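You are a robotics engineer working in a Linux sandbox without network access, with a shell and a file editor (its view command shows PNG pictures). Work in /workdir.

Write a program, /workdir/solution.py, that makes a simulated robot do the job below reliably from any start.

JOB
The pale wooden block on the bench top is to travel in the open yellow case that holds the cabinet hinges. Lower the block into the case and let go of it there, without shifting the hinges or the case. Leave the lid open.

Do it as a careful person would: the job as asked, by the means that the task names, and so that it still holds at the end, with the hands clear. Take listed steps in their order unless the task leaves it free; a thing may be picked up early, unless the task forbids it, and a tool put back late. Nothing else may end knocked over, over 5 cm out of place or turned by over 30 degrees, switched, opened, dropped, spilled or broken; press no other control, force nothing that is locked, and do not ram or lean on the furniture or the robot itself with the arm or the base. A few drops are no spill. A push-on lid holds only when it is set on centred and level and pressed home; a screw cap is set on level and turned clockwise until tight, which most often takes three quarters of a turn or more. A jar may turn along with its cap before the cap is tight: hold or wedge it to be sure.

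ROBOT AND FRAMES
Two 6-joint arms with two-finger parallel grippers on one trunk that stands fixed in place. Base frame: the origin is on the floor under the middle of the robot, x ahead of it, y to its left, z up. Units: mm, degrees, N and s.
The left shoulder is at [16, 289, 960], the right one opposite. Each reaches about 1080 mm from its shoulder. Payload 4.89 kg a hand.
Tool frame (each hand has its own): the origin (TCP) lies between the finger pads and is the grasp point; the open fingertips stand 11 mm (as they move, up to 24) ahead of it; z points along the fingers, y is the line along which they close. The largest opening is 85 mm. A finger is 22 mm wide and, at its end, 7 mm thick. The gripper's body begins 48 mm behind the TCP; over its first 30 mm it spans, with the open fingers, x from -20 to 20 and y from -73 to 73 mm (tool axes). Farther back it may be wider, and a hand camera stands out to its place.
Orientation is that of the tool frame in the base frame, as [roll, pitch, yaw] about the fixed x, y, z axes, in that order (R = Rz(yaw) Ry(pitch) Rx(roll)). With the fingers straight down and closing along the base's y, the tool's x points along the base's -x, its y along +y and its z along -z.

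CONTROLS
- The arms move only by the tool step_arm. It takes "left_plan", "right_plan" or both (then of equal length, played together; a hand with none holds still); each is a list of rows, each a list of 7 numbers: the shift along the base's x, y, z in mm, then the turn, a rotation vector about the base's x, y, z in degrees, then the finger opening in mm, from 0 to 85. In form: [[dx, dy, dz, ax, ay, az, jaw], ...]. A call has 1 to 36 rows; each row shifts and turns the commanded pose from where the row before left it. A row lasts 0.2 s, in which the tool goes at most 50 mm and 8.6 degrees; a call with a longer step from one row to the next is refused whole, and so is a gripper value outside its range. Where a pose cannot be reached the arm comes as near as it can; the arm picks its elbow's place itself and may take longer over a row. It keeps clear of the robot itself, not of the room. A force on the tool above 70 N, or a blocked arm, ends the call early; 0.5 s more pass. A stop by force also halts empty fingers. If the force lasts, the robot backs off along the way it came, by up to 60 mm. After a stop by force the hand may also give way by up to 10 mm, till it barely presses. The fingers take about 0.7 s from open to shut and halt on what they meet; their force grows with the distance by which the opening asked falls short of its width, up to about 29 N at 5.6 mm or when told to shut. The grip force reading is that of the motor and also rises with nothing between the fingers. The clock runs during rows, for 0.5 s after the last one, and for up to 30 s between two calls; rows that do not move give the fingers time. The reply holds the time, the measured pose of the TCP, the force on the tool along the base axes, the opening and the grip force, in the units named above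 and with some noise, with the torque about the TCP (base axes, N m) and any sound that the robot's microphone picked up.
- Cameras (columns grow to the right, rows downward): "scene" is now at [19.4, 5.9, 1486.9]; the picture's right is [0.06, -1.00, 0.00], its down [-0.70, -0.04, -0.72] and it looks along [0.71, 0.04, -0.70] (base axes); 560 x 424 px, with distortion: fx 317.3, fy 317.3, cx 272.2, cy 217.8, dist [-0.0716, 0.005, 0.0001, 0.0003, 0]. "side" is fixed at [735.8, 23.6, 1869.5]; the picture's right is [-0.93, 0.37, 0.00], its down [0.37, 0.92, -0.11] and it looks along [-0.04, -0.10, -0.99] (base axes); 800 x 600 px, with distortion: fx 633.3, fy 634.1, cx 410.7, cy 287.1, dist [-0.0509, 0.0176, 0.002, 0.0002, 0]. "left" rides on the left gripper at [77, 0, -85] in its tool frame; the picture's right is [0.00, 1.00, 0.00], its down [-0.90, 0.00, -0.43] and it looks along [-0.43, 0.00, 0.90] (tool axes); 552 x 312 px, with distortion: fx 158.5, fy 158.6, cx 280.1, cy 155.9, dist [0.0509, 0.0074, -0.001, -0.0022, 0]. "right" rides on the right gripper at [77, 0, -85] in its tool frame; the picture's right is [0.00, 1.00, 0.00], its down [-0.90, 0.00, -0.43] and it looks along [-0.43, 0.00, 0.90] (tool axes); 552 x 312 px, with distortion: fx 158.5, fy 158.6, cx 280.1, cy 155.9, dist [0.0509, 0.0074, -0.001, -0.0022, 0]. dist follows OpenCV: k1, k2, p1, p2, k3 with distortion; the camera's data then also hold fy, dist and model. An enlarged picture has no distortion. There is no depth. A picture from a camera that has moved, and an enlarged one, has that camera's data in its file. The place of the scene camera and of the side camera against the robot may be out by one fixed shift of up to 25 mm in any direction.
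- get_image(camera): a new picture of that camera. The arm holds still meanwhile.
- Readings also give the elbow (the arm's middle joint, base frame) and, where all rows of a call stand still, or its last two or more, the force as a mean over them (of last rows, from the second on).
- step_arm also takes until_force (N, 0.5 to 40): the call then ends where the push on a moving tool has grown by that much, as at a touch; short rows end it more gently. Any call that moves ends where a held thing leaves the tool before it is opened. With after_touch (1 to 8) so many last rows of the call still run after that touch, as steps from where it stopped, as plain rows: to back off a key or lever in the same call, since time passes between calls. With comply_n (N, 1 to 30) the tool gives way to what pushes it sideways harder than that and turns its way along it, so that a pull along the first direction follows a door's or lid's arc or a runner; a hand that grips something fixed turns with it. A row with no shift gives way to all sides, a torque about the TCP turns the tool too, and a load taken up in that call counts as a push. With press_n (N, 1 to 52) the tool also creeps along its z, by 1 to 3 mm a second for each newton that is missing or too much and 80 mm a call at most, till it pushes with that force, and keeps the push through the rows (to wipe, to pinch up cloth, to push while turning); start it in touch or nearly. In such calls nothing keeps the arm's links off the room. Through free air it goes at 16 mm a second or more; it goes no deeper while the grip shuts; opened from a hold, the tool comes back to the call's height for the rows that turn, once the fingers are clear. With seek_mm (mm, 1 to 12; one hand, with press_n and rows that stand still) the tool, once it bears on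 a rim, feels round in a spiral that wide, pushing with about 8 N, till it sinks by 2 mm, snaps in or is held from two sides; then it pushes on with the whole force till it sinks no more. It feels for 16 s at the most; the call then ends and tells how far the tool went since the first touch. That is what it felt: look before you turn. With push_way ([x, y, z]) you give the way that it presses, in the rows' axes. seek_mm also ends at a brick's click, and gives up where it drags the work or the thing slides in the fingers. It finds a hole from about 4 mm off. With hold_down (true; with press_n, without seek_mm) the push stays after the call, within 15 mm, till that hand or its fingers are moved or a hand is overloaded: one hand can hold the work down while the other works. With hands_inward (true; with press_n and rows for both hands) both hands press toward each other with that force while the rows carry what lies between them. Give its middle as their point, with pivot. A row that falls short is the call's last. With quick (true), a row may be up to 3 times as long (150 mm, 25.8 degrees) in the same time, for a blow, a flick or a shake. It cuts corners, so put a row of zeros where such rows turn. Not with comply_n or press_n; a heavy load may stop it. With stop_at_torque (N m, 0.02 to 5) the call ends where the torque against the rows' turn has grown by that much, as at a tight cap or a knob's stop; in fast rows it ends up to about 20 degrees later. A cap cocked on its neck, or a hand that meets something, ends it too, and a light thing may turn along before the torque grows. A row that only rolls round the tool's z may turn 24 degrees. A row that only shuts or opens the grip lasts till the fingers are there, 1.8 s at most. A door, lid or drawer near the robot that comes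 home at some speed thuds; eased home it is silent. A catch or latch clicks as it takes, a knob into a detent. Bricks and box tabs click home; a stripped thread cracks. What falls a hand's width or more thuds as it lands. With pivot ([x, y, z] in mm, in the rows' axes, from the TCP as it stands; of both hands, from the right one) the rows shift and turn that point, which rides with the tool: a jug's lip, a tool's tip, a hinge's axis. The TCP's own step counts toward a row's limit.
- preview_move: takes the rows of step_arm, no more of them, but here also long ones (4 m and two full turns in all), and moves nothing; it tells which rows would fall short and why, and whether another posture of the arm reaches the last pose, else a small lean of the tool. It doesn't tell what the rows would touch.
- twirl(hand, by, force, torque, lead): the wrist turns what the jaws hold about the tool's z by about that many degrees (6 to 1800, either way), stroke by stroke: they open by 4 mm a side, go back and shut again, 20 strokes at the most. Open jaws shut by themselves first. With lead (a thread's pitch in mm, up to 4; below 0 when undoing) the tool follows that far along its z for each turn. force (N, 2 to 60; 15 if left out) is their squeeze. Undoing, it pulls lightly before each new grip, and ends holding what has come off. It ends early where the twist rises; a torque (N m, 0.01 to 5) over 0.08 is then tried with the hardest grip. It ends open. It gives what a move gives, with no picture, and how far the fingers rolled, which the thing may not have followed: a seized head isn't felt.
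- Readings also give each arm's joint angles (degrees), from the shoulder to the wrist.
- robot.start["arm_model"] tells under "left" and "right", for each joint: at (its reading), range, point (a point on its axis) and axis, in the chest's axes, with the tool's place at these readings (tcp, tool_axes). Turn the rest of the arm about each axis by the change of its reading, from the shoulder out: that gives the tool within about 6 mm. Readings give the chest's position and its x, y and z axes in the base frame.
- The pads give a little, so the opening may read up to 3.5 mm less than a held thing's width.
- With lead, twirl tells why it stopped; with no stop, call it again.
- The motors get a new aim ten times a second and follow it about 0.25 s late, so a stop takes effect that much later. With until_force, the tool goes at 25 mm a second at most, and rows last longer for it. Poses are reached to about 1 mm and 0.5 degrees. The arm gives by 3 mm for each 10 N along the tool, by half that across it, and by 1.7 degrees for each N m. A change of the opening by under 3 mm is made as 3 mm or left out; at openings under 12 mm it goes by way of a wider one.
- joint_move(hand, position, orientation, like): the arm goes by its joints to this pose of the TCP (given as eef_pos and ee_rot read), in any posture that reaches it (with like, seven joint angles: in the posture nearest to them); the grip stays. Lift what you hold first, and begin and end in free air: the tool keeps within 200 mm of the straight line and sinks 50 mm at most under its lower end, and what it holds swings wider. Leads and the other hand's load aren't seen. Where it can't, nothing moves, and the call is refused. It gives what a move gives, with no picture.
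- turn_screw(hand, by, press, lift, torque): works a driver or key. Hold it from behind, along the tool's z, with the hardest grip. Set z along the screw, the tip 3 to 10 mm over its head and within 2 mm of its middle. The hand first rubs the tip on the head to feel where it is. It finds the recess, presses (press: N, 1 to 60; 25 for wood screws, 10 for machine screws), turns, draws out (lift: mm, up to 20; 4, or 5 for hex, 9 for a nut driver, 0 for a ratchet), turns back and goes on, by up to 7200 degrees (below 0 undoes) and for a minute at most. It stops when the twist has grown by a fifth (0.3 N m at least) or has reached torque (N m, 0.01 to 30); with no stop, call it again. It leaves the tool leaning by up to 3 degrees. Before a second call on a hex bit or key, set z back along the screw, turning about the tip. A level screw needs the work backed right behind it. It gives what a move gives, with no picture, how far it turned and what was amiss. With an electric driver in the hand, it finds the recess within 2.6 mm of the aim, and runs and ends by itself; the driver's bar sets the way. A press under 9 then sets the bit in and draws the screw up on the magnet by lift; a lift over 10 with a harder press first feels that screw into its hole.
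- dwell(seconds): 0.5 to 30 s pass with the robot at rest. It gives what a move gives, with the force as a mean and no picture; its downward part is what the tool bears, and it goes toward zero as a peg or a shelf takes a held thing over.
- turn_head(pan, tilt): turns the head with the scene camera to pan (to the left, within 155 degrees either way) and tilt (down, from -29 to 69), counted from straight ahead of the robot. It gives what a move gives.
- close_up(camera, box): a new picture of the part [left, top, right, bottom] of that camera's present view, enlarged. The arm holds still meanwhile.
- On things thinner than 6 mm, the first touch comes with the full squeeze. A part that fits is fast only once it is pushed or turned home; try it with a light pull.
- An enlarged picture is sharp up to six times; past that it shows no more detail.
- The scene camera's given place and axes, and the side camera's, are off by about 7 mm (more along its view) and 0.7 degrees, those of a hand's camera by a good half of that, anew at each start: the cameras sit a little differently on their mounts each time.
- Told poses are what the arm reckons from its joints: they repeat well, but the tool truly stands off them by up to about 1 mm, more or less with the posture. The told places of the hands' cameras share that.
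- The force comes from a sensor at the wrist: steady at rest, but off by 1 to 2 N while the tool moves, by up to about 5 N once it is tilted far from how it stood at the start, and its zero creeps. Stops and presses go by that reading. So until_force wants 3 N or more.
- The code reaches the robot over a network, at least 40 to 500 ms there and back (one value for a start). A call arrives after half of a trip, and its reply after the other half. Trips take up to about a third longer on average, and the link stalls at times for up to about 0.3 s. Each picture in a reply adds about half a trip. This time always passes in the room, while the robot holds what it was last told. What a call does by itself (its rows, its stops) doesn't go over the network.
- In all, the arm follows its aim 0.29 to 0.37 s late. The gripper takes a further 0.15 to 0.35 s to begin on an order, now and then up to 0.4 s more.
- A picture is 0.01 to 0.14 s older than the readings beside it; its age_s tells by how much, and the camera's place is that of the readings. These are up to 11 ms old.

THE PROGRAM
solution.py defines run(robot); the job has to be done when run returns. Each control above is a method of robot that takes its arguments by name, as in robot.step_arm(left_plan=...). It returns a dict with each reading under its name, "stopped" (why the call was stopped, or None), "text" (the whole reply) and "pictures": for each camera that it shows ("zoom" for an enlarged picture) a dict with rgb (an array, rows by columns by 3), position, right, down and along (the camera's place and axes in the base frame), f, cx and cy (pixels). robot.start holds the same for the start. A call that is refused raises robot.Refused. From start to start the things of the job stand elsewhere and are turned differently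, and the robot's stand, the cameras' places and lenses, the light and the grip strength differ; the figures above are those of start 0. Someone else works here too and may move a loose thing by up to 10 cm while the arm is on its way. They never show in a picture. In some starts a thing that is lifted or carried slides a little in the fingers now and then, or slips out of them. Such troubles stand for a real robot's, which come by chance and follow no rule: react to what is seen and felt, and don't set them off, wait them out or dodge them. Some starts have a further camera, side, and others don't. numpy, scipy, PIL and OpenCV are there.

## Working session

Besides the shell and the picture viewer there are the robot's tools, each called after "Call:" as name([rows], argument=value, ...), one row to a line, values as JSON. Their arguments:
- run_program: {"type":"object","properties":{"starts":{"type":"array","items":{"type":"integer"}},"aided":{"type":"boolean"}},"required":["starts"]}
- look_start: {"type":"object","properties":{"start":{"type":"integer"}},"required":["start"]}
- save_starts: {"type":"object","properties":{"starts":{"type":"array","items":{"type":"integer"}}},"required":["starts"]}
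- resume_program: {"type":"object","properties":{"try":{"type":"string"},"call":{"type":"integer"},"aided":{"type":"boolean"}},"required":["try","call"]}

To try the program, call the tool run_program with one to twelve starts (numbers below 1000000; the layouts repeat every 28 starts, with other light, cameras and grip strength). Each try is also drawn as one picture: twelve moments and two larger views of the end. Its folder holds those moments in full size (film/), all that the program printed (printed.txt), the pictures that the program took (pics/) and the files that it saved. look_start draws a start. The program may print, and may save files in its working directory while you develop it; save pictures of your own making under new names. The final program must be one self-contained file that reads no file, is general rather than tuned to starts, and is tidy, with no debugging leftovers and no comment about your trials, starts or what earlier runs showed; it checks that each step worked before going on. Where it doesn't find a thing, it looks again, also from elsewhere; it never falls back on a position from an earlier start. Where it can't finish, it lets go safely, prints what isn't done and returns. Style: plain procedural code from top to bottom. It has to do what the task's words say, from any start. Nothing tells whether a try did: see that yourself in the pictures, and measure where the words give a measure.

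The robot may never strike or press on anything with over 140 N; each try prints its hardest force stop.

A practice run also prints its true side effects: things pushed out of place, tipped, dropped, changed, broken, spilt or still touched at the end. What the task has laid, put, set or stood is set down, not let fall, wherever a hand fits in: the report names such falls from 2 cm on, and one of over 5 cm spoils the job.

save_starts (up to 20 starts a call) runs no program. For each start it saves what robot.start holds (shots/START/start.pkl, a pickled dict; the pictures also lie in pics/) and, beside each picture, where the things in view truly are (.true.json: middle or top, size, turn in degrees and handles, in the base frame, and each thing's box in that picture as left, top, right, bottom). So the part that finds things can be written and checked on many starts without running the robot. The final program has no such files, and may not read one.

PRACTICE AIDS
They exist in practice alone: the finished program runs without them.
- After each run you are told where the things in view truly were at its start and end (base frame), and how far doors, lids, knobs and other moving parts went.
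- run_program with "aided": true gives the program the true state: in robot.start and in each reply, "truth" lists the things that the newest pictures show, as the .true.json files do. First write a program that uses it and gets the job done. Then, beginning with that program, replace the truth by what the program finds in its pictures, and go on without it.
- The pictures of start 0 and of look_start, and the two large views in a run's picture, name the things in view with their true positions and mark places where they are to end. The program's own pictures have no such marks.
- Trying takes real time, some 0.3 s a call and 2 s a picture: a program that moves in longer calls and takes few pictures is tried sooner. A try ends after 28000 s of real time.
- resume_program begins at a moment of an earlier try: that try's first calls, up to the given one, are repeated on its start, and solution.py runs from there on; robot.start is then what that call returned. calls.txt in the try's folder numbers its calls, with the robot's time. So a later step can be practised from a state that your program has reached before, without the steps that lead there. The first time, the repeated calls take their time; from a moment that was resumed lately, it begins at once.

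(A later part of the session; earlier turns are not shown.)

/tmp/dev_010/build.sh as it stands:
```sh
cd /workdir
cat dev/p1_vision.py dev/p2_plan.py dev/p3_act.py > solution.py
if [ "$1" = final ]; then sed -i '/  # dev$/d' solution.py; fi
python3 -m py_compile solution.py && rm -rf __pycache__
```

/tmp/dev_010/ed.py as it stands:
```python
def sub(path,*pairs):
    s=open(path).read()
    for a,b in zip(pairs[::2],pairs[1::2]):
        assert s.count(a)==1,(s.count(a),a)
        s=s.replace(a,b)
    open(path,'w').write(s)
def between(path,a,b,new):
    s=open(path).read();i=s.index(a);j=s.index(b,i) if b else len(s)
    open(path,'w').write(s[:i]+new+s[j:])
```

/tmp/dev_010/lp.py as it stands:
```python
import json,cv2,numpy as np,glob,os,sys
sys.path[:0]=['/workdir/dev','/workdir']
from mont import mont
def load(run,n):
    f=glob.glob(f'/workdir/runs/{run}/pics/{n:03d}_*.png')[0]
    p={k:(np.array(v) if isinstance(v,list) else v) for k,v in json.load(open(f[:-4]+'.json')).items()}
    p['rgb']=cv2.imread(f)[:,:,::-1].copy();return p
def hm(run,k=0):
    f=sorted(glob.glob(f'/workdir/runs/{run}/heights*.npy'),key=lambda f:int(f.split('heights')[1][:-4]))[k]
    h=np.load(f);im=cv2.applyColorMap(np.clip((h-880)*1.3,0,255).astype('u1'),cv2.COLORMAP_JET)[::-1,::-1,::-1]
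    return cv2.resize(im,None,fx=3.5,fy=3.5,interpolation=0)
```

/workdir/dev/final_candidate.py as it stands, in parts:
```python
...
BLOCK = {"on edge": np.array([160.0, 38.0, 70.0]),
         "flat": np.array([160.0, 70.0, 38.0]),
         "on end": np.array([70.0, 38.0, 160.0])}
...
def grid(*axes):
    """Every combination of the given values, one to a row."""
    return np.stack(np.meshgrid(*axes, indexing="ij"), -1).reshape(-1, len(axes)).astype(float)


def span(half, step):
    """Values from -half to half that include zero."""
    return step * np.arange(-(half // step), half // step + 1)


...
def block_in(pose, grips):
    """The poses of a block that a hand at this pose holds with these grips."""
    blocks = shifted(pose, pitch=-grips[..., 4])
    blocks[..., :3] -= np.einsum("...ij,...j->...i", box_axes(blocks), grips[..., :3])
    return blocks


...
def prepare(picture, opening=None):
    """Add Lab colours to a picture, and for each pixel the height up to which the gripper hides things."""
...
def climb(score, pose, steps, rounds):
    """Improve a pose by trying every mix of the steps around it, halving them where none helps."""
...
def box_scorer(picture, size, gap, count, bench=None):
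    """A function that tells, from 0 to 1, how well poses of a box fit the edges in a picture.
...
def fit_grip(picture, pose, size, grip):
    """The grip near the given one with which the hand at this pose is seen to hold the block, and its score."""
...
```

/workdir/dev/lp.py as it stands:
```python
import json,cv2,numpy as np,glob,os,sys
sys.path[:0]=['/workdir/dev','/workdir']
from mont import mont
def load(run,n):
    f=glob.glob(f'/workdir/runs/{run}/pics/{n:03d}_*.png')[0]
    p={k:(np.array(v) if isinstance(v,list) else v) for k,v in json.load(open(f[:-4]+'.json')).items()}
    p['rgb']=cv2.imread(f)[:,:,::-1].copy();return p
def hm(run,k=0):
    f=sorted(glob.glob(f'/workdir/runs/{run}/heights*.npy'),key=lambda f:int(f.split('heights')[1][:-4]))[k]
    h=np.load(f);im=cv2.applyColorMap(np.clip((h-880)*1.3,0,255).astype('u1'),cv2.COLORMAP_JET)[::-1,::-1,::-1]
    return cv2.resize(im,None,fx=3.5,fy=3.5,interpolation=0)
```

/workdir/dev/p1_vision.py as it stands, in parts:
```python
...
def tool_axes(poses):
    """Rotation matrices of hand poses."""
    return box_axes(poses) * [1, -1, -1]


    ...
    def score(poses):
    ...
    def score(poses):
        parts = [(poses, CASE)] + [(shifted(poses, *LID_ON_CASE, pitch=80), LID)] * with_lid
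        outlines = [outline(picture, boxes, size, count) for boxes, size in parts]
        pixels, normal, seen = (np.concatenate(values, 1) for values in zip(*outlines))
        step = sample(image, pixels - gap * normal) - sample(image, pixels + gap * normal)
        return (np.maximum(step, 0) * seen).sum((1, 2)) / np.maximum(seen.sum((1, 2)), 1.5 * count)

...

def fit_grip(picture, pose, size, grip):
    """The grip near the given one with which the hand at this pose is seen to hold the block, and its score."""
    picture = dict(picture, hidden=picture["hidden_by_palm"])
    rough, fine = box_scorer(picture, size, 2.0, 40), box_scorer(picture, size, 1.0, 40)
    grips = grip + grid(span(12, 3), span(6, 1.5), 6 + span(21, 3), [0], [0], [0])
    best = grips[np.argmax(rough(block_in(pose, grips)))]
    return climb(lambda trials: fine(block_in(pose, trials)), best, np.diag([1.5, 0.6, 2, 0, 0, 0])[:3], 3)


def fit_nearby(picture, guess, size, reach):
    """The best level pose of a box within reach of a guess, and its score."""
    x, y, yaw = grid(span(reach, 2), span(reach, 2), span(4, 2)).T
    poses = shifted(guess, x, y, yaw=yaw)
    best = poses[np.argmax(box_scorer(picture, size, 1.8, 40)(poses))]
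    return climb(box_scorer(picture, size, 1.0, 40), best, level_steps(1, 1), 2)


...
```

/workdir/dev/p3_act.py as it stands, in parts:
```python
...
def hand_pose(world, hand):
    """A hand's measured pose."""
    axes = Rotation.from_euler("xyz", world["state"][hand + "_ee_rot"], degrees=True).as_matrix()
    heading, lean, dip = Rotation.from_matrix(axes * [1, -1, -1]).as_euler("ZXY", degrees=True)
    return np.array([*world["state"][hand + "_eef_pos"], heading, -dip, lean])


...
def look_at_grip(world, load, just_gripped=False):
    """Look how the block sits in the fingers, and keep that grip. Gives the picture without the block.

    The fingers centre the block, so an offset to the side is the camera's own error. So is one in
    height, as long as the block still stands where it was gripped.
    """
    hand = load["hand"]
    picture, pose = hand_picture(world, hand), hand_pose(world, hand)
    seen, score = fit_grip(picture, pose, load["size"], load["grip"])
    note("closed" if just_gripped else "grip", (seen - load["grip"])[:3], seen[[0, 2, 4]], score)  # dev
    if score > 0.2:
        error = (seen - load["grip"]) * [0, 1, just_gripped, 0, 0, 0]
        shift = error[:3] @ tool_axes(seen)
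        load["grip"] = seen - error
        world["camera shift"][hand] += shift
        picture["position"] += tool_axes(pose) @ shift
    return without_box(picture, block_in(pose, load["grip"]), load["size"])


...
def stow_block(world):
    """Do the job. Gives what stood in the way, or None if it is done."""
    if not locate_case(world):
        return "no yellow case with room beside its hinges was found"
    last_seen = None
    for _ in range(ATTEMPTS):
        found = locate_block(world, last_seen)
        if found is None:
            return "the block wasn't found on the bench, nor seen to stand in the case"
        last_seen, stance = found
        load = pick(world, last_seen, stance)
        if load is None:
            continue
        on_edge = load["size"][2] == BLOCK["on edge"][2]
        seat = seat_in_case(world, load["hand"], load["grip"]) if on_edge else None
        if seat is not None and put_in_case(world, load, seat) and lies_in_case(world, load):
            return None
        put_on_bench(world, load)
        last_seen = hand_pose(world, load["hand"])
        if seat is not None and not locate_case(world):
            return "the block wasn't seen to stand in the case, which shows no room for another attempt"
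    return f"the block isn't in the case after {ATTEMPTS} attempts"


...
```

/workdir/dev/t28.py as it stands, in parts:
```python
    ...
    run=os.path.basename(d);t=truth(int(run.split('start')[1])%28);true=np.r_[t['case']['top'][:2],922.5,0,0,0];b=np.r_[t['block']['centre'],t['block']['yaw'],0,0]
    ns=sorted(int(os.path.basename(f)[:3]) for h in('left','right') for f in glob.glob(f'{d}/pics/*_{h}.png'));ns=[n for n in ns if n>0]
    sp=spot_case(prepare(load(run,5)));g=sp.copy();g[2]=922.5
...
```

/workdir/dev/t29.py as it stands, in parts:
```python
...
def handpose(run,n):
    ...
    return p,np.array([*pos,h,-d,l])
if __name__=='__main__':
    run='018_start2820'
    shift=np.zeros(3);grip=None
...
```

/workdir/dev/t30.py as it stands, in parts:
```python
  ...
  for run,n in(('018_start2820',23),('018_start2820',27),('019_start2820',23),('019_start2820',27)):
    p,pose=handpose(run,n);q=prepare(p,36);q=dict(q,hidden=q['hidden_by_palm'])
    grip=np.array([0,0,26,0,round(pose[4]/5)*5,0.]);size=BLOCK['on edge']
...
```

View /tmp/a.png

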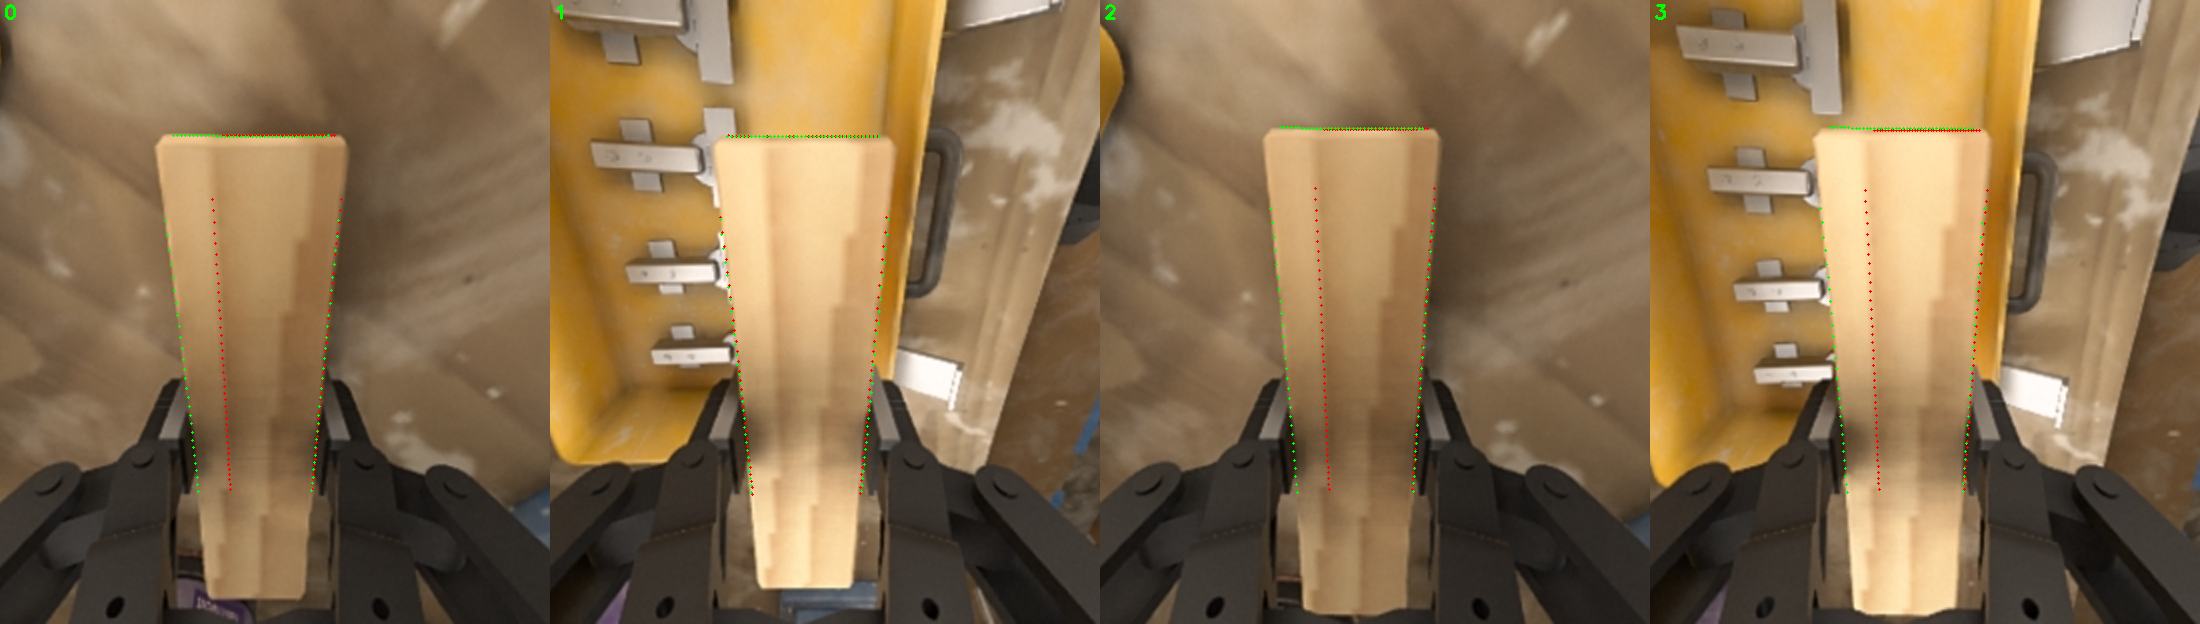

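```bash
cd /workdir; nproc; ls runs | cut -c1-3 | uniq -c | tr '\n' ' '; cat > dev/t31.py <<'EOF'
from t29 import *
from multiprocessing import Pool
import pickle
size=BLOCK['on edge']
def cases():
    out=[]
    for d in sorted(glob.glob('runs/0[01]*')):
        run=os.path.basename(d)
        if int(run[:3])<8 or run[:3]=='015' or not os.path.exists(d+'/printed.txt') or 'Done' not in open(d+'/printed.txt').read(): continue
        ns=sorted(int(os.path.basename(f)[:3]) for h in('left','right') for f in glob.glob(f'{d}/pics/*_{h}.png'));ns=[n for n in ns if n>0]
        if len(ns)<8: continue
        out+=[(run,ns[-4],'closed'),(run,ns[-3],'carry'),(run,ns[-2],'down')]
    return out+[('018_start2820',n,k) for n,k in((23,'closed'),(27,'carry'),(29,'carry'),(33,'down'))]
def setup(c):
    p,pose=handpose(c[0],c[1]);q=prepare(p,36)
    return q,pose,np.array([0,0,26,0,round(pose[4]/5)*5,0.])
def dense(c):
    q,pose,grip=setup(c);old=fit_grip(q,pose,size,grip)
    q=dict(q,hidden=q['hidden_by_palm']);fine=box_scorer(q,size,1.0,40);out=[]
    for z in range(-18,34,2):
        g=grip+grid(span(14,1),span(8,.67),[z],[0],[0],[0]);s=fine(block_in(pose,g));out.append((g[s.argmax()],s.max()))
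    best=max(out,key=lambda o:o[1])[0]
    return grip,old,climb(lambda t:fine(block_in(pose,t)),best,np.diag([.75,.4,1,0,0,0])[:3],3),out
if __name__=='__main__':
    C=cases();print(len(C))
    with Pool(os.cpu_count()) as P: R=P.map(dense,C)
    pickle.dump((C,R),open('/tmp/dense.pkl','wb'))
    for c,(g,o,d,_) in zip(C,R):
        if np.abs(o[0]-d[0])[2]>3 or np.abs(o[0]-d[0])[1]>1.5: print(c,g[4],'old',(o[0]-g)[:3].round(1),round(o[1],2),'dense',(d[0]-g)[:3].round(1),round(d[1],2))
    Z=np.array([(d[0]-g)[:3] for c,(g,o,d,_) in zip(C,R) if c[2]=='closed']);print('closed',Z.mean(0),Z.std(0),Z.min(0),Z.max(0));print(np.sort(Z[:,2]))
EOF
time OMP_NUM_THREADS=1 python3 dev/t31.py
```

```text
2
      1 003       1 004       1 005       4 006       1 007       4 008       8 009      12 010       4 011       4 012      12 013      12 014       4 015      12 016       8 017       8 018       1 019 253
('009_start29', 27, 'carry') 20.0 old [-0.4  1.5  5.5] 0.47 dense [1.  1.4 2. ] 0.46
('011_start52', 30, 'closed') 15.0 old [-12.   6.  27.] 0.37 dense [-1.6 -0.6 -3.2] 0.42
('014_start150', 29, 'carry') 30.0 old [-5.6 -5.9 39.5] 0.43 dense [-3.8 -6.2 35. ] 0.42
('014_start150', 34, 'down') 30.0 old [ 3.4 -7.2 24.5] 0.33 dense [ 1.8 -7.1 28.2] 0.33
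('016_start2804', 31, 'down') 15.0 old [2.2 4.5 7.5] 0.41 dense [ 1.4  5.3 10.8] 0.43
('016_start2814', 27, 'carry') 15.0 old [-12.8  -6.2 -13.5] 0.4 dense [-1.   0.  22.5] 0.39
('016_start2814', 33, 'down') 15.0 old [ 0.  -0.2 21. ] 0.43 dense [-1.  -0.2 25.2] 0.48
('019_start2820', 23, 'closed') 5.0 old [-6.8  4.4 26.5] 0.36 dense [-2.  -2.2 -3.2] 0.46
('019_start2820', 27, 'carry') 5.0 old [-6.   4.6 24.5] 0.32 dense [-1.6 -1.9 -4.2] 0.4
('019_start2820', 32, 'down') 5.0 old [-6.4  4.6 26.5] 0.31 dense [-1.6 -1.9 -3.5] 0.4
('018_start2820', 23, 'closed') 0.0 old [-2.6  4.6 23.5] 0.35 dense [-1.2 -2.  -4.2] 0.47
('018_start2820', 29, 'carry') 0.0 old [  0.   -6.3 -17.5] 0.36 dense [-1.2 -2.   2.2] 0.45
closed [-0.80877976 -0.75083333  4.36309524] [1.79404477 2.4383978  5.22220601] [-6.125 -5.46  -8.75 ] [ 3.625  5.26  17.   ]
[-8.75 -4.25 -4.   -3.25 -3.25 -3.   -2.75 -2.   -2.   -1.75 -1.25 -1.25
 -1.25 -1.   -0.75 -0.5  -0.25 -0.25  0.    0.25  0.25  0.25  0.25  0.5
  0.75  1.25  1.5   1.5   1.5   2.    2.    2.5   2.5   2.75  2.75  3.
  3.25  3.5   3.75  3.75  4.    4.    4.    4.5   4.5   4.5   4.75  4.75
  5.    5.25  5.5   5.5   5.75  5.75  6.75  7.    7.25  7.25  7.25  7.75
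  7.75  7.75  8.    8.    8.    8.25  8.5   8.75  9.    9.    9.    9.25
  9.5   9.75  9.75 10.5  11.   13.25 13.5  13.75 15.5  16.   16.5  17.  ]
real	2m24.925s
user	4m13.467s
sys	0m30.048s
```

```bash
cd /workdir; cat > dev/t32.py <<'EOF'
from t31 import *
C,R=pickle.load(open('/tmp/dense.pkl','rb'))
def A(picture,pose,size,grip):
    picture = dict(picture, hidden=picture["hidden_by_palm"])
    rough, fine = box_scorer(picture, size, 2.0, 20), box_scorer(picture, size, 1.0, 40)
    grips = grip + grid(span(12, 1), span(7, 1), 6 + span(22, 2), [0], [0], [0])
    best = grips[np.argmax(rough(block_in(pose, grips)))]
    return climb(lambda trials: fine(block_in(pose, trials)), best, np.diag([1.0, 0.6, 2, 0, 0, 0])[:3], 3)
def B(picture,pose,size,grip):
    picture = dict(picture, hidden=picture["hidden_by_palm"])
    rough, fine = box_scorer(picture, size, 2.0, 20), box_scorer(picture, size, 1.0, 40)
    fits=[]
    for depth in 6+span(21,3):
        grips = grip + grid(span(12, 1), span(7, 1), [depth], [0], [0], [0])
        best = grips[np.argmax(rough(block_in(pose, grips)))]
        fits.append(climb(lambda trials: fine(block_in(pose, trials)), best, np.diag([0.8, 0.5, 1.5, 0, 0, 0])[:3], 2))
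    return max(fits,key=lambda f:f[1])
def job(c):
    q,pose,grip=setup(c);o=[]
    for f in(A,B):
        t=time.process_time();r=f(q,pose,size,grip);o.append((r,time.process_time()-t))
    return o
if __name__=='__main__':
    with Pool(2) as P: O=P.map(job,C)
    for k,name in enumerate('AB'):
        print(name,'time',np.mean([o[k][1] for o in O]).round(2),'min score',min(o[k][0][1] for o in O))
        for c,(g,_,d,_),o in zip(C,R,O):
            o=o[k][0]
            if np.abs(o[0]-d[0])[2]>3 or np.abs(o[0]-d[0])[1]>1.5: print(' ',c,g[4],(o[0]-g)[:3].round(1),round(o[1],2),'dense',(d[0]-g)[:3].round(1),round(d[1],2))
    print('margins')
    for c,(g,_,d,out) in zip(C,R):
        far=[o for o in out if abs(o[0][2]-d[0][2])>12];b=max(far,key=lambda o:o[1])
        if d[1]-b[1]<0.05: print(' ',c,g[4],(d[0]-g)[:3].round(1),round(d[1],2),'rival',(b[0]-g)[:3].round(1),round(b[1],2))
    print('big closed')
    for i,(c,(g,_,d,out)) in enumerate(zip(C,R)):
        if c[2]=='closed' and (d[0]-g)[2]>10 and i+2<len(C): print(' ',c,g[4],[(R[j][2][0]-g)[:3].round(1) for j in(i,i+1,i+2)],'touch',round(setup(C[i+2])[1][2]-946,1),'pick z',round(setup(c)[1][2]-941,1))
EOF
time OMP_NUM_THREADS=1 python3 dev/t32.py
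```

```text
A time 0.3 min score 0.32560378791174543
  ('013_start115', 28, 'carry') 40.0 [-2.5 -2.2  1. ] 0.45 dense [ 0.2 -1.9 -2.5] 0.46
  ('014_start150', 29, 'carry') 30.0 [-5.8 -5.7 39.5] 0.43 dense [-3.8 -6.2 35. ] 0.42
  ('016_start2804', 31, 'down') 15.0 [2.2 4.6 7.5] 0.41 dense [ 1.4  5.3 10.8] 0.43
B time 0.37 min score 0.33192570825607975
  ('009_start29', 27, 'carry') 20.0 [-0.2  1.5  5.2] 0.47 dense [1.  1.4 2. ] 0.46
  ('014_start150', 29, 'carry') 30.0 [-5.8 -5.8 39.8] 0.43 dense [-3.8 -6.2 35. ] 0.42
  ('016_start2814', 27, 'carry') 15.0 [-12.8  -6.  -13.5] 0.4 dense [-1.   0.  22.5] 0.39
margins
  ('009_start29', 33, 'down') 20.0 [-0.6  1.4  6.2] 0.44 rival [  6.  -2. -12.] 0.4
  ('010_start42', 32, 'down') 15.0 [-1.2  3.4  6.2] 0.35 rival [ 2.  0. -8.] 0.3
  ('011_start52', 30, 'closed') 15.0 [-1.6 -0.6 -3.2] 0.42 rival [-13.   6.  30.] 0.37
  ('011_start53', 37, 'down') 35.0 [-0.2  1.1 23.8] 0.37 rival [ 7.  -0.7 10. ] 0.32
  ('013_start121', 31, 'down') 15.0 [2. 1. 8.] 0.36 rival [ 6. -2. -8.] 0.34
  ('016_start2814', 27, 'carry') 15.0 [-1.   0.  22.5] 0.39 rival [-13.  -6. -14.] 0.38
  ('018_start2825', 32, 'down') 40.0 [-6.3 -0.6 15. ] 0.49 rival [ 3. -2.  2.] 0.45
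big closed
  ('009_start35', 51, 'closed') 20.0 [array([ 2. , -2.7, 13.5]), array([ 2. , -2.7, 20. ]), array([ 1.6, -2.7, 19. ])] touch 7.5 pick z 0.3
  ('010_start38', 24, 'closed') 30.0 [array([-3.8, -0.1, 16.5]), array([-13.2,  -0.5,  16.2]), array([-5.1, -0.6, 17.5])] touch 1.0 pick z 0.8
  ('010_start44', 74, 'closed') 40.0 [array([ 0.4,  1.9, 13.8]), array([ 0.6,  1.9, 13.2]), array([ 0.1,  2. , 14.2])] touch 0.3 pick z 119.3
  ('010_start49', 23, 'closed') 25.0 [array([-0.6,  0.8, 11. ]), array([ 0. ,  0.6, 18.2]), array([-0.2,  0.6, 18.5])] touch 8.0 pick z 0.7
  ('011_start51', 34, 'closed') 25.0 [array([ 0. , -2.1, 16. ]), array([ 0.4, -2.3, 15. ]), array([ 0.2, -2.2, 15.5])] touch 3.2 pick z 120.1
  ('011_start53', 30, 'closed') 35.0 [array([-2. ,  1.1, 17. ]), array([-2.8,  0.8, 21.8]), array([-0.2,  1.1, 23.8])] touch 14.1 pick z 119.6
  ('014_start150', 24, 'closed') 30.0 [array([-6.1, -5.5, 15.5]), array([-3.8, -6.2, 35. ]), array([ 1.8, -7.1, 28.2])] touch 22.6 pick z -1.2
  ('017_start2802', 24, 'closed') 30.0 [array([-1. , -1.7, 13.2]), array([-0.8, -2. , 14.5]), array([-0.8, -1.9, 14.5])] touch 0.5 pick z 0.6
  ('018_start2826', 53, 'closed') 25.0 [array([-2.1,  3. , 10.5]), array([-2.8,  3.1, 17. ]), array([-2. ,  3.2, 17. ])] touch 5.1 pick z 0.1
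real	1m28.974s
user	2m44.913s
sys	0m7.536s
```

```bash
cd /workdir; cat dev/ed.py; python3 - <<'EOF'
import sys;sys.path[:0]=['dev']
from ed import *
between('dev/p1_vision.py','def fit_grip(','def fit_nearby(','''def fit_grip(picture, pose, size, grip, sideways):
    """The grip near the given one with which the hand at this pose is seen to hold the block, and its score.

    The search is in small steps, as the block is close to the camera and its grain can pass for an edge.
    """
    picture = dict(picture, hidden=picture["hidden_by_palm"])
    rough, fine = box_scorer(picture, size, 2.0, 20), box_scorer(picture, size, 1.0, 40)
    changes = grid(span(12, 1), span(sideways, 1), 6 + span(22, 2), [0], [0], [0])
    scores = rough(block_in(pose, grip + changes)) - np.linalg.norm(changes, axis=1) / 600
    best = grip + changes[np.argmax(scores)]
    return climb(lambda trials: fine(block_in(pose, trials)), best, np.diag([1.0, 0.6, 2, 0, 0, 0])[:3], 3)


''')
sub('dev/p3_act.py','fit_grip(picture, pose, load["size"], load["grip"])','fit_grip(picture, pose, load["size"], load["grip"], 7 if just_gripped else 2)',
'''        last_seen = hand_pose(world, load["hand"])
''','''        world["camera shift"][load["hand"]] = np.zeros(3)
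        last_seen = hand_pose(world, load["hand"])
''')
EOF
sh dev/build.sh; grep -n -A14 "^def fit_grip" solution.py; cat > dev/t33.py <<'EOF'
from t31 import *
C,R=pickle.load(open('/tmp/dense.pkl','rb'))
def job(run):
    shift=np.zeros(3);grip=None;out=[]
    for c,r in zip(C,R):
        if c[0]!=run: continue
        q,pose,g=setup(c);first=grip is None
        if first: grip=g
        q['position']=q['position']+tool_axes(pose)@shift
        seen,sc=fit_grip(q,pose,size,grip,7 if first else 2)
        error=(seen-grip)*[0,1,first,0,0,0];shift+=error[:3]@tool_axes(seen);grip=seen-error
        out.append((c[2],error[1:3].round(1),round(grip[2]-26,1),round(sc,2),round(pose[2]-946,1),(r[2][0]-g)[1:3].round(1)))
    return run,out
if __name__=='__main__':
    with Pool(2) as P: O=P.map(job,sorted({c[0] for c in C}))
    gaps=[]
    for run,o in O:
        gap=o[-1][4]-o[-1][2]
        if o[0][4]<10 and run!='018_start2820': gaps.append(gap)
        if abs(gap)>3.5 or abs(o[0][1][1]-o[0][5][1])>3 or max(abs(k[1][0]) for k in o[1:])>1.2 or '2820' in run or '2814' in run: print(run,'gap',round(gap,1),*o)
    print(np.sort(gaps).round(1),min(k[3] for _,o in O for k in o))
EOF
time OMP_NUM_THREADS=1 python3 dev/t33.py
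```

```text
def sub(path,*pairs):
    s=open(path).read()
    for a,b in zip(pairs[::2],pairs[1::2]):
        assert s.count(a)==1,(s.count(a),a)
        s=s.replace(a,b)
    open(path,'w').write(s)
def between(path,a,b,new):
    s=open(path).read();i=s.index(a);j=s.index(b,i) if b else len(s)
    open(path,'w').write(s[:i]+new+s[j:])
351:def fit_grip(picture, pose, size, grip, sideways):
352-    """The grip near the given one with which the hand at this pose is seen to hold the block, and its score.
353-
354-    The search is in small steps, as the block is close to the camera and its grain can pass for an edge.
355-    """
356-    picture = dict(picture, hidden=picture["hidden_by_palm"])
357-    rough, fine = box_scorer(picture, size, 2.0, 20), box_scorer(picture, size, 1.0, 40)
358-    changes = grid(span(12, 1), span(sideways, 1), 6 + span(22, 2), [0], [0], [0])
359-    scores = rough(block_in(pose, grip + changes)) - np.linalg.norm(changes, axis=1) / 600
360-    best = grip + changes[np.argmax(scores)]
361-    return climb(lambda trials: fine(block_in(pose, trials)), best, np.diag([1.0, 0.6, 2, 0, 0, 0])[:3], 3)
362-
363-
364-def fit_nearby(picture, guess, size, reach):
365-    """The best level pose of a box within reach of a guess, and its score."""
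008_start17 gap 4.9 ('closed', array([ 2., -1.]), np.float64(0.0), 0.55, np.float64(125.0), array([ 1.7, -0.2])) ('carry', array([-0.3,  0. ]), np.float64(0.5), 0.57, np.float64(114.7), array([ 1.7, -0.2])) ('down', array([0.2, 0. ]), np.float64(1.0), 0.5, np.float64(5.9), array([ 1.8, -1. ]))
008_start26 gap 9.2 ('closed', array([-2.4,  1. ]), np.float64(0.0), 0.53, np.float64(125.1), array([-2.5,  1.2])) ('carry', array([0., 0.]), np.float64(0.5), 0.51, np.float64(120.3), array([-2.7,  1.5])) ('down', array([ 0.2, -0. ]), np.float64(-3.5), 0.44, np.float64(5.7), array([-2.5,  1.2]))
010_start42 gap -4.1 ('closed', array([ 2.8, -1. ]), np.float64(0.0), 0.38, np.float64(-3.7), array([ 2.8, -0.5])) ('carry', array([0.3, 0. ]), np.float64(7.5), 0.41, np.float64(115.3), array([3.1, 6.2])) ('down', array([0.2, 0. ]), np.float64(8.5), 0.34, np.float64(4.4), array([3.4, 6.2]))
011_start51 gap 3.7 ('closed', array([-2.2, 16. ]), np.float64(0.0), 0.47, np.float64(115.1), array([-2.1, 16. ])) ('carry', array([-0.3, -0. ]), np.float64(-2.0), 0.49, np.float64(117.1), array([-2.3, 15. ])) ('down', array([0.3, 0. ]), np.float64(-0.5), 0.45, np.float64(3.2), array([-2.2, 15.5]))
011_start53 gap 8.6 ('closed', array([ 1.2, 18. ]), np.float64(0.0), 0.43, np.float64(114.6), array([ 1.1, 17. ])) ('carry', array([-0.3,  0. ]), np.float64(4.5), 0.38, np.float64(123.3), array([ 0.8, 21.8])) ('down', array([0.3, 0. ]), np.float64(5.5), 0.37, np.float64(14.1), array([ 1.1, 23.8]))
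016_start2814 gap -3.2 ('closed', array([-0.6,  3. ]), np.float64(0.0), 0.45, np.float64(-5.1), array([-0.6,  2.8])) ('carry', array([0.5, 0. ]), np.float64(21.5), 0.4, np.float64(115.9), array([ 0. , 22.5])) ('down', array([-0.2,  0. ]), np.float64(23.0), 0.48, np.float64(19.8), array([-0.2, 25.2]))
018_start2820 gap -4.8 ('closed', array([-2. , -4.5]), np.float64(0.0), 0.47, np.float64(-4.3), array([-2. , -4.2])) ('carry', array([0.3, 0. ]), np.float64(4.0), 0.43, np.float64(115.5), array([-1.6, -0.8])) ('carry', array([-0.3,  0. ]), np.float64(7.5), 0.45, np.float64(43.6), array([-2. ,  2.2])) ('down', array([0.2, 0. ]), np.float64(10.0), 0.46, np.float64(5.2), array([-1.9,  5.8]))
019_start2820 gap 1.2 ('closed', array([-2.2, -3.5]), np.float64(0.0), 0.46, np.float64(-4.0), array([-2.2, -3.2])) ('carry', array([ 0.3, -0. ]), np.float64(-1.0), 0.4, np.float64(114.5), array([-1.9, -4.2])) ('down', array([0., 0.]), np.float64(-0.5), 0.39, np.float64(0.7), array([-1.9, -3.5]))
[-4.1 -3.5 -3.2 -3.1 -2.9 -2.7 -2.6 -2.6 -2.5 -2.4 -2.2 -2.2 -2.1 -2.
 -1.9 -1.7 -1.6 -1.6 -1.6 -1.5 -1.5 -1.5 -1.4 -1.4 -1.3 -1.2 -1.2 -1.2
 -1.1 -1.1 -1.  -0.9 -0.7 -0.7 -0.6 -0.5 -0.5 -0.5 -0.5 -0.4 -0.4 -0.4
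 -0.4 -0.2 -0.1 -0.1 -0.   0.1  0.1  0.1  0.2  0.4  0.4  0.5  0.5  0.5
  0.6  0.6  0.7  0.7  0.8  0.9  1.   1.1  1.2  1.3  1.3  1.4  1.7  1.8
  2.   2.1  2.3  2.3] 0.33
real	0m24.714s
user	0m44.394s
sys	0m2.715s
```

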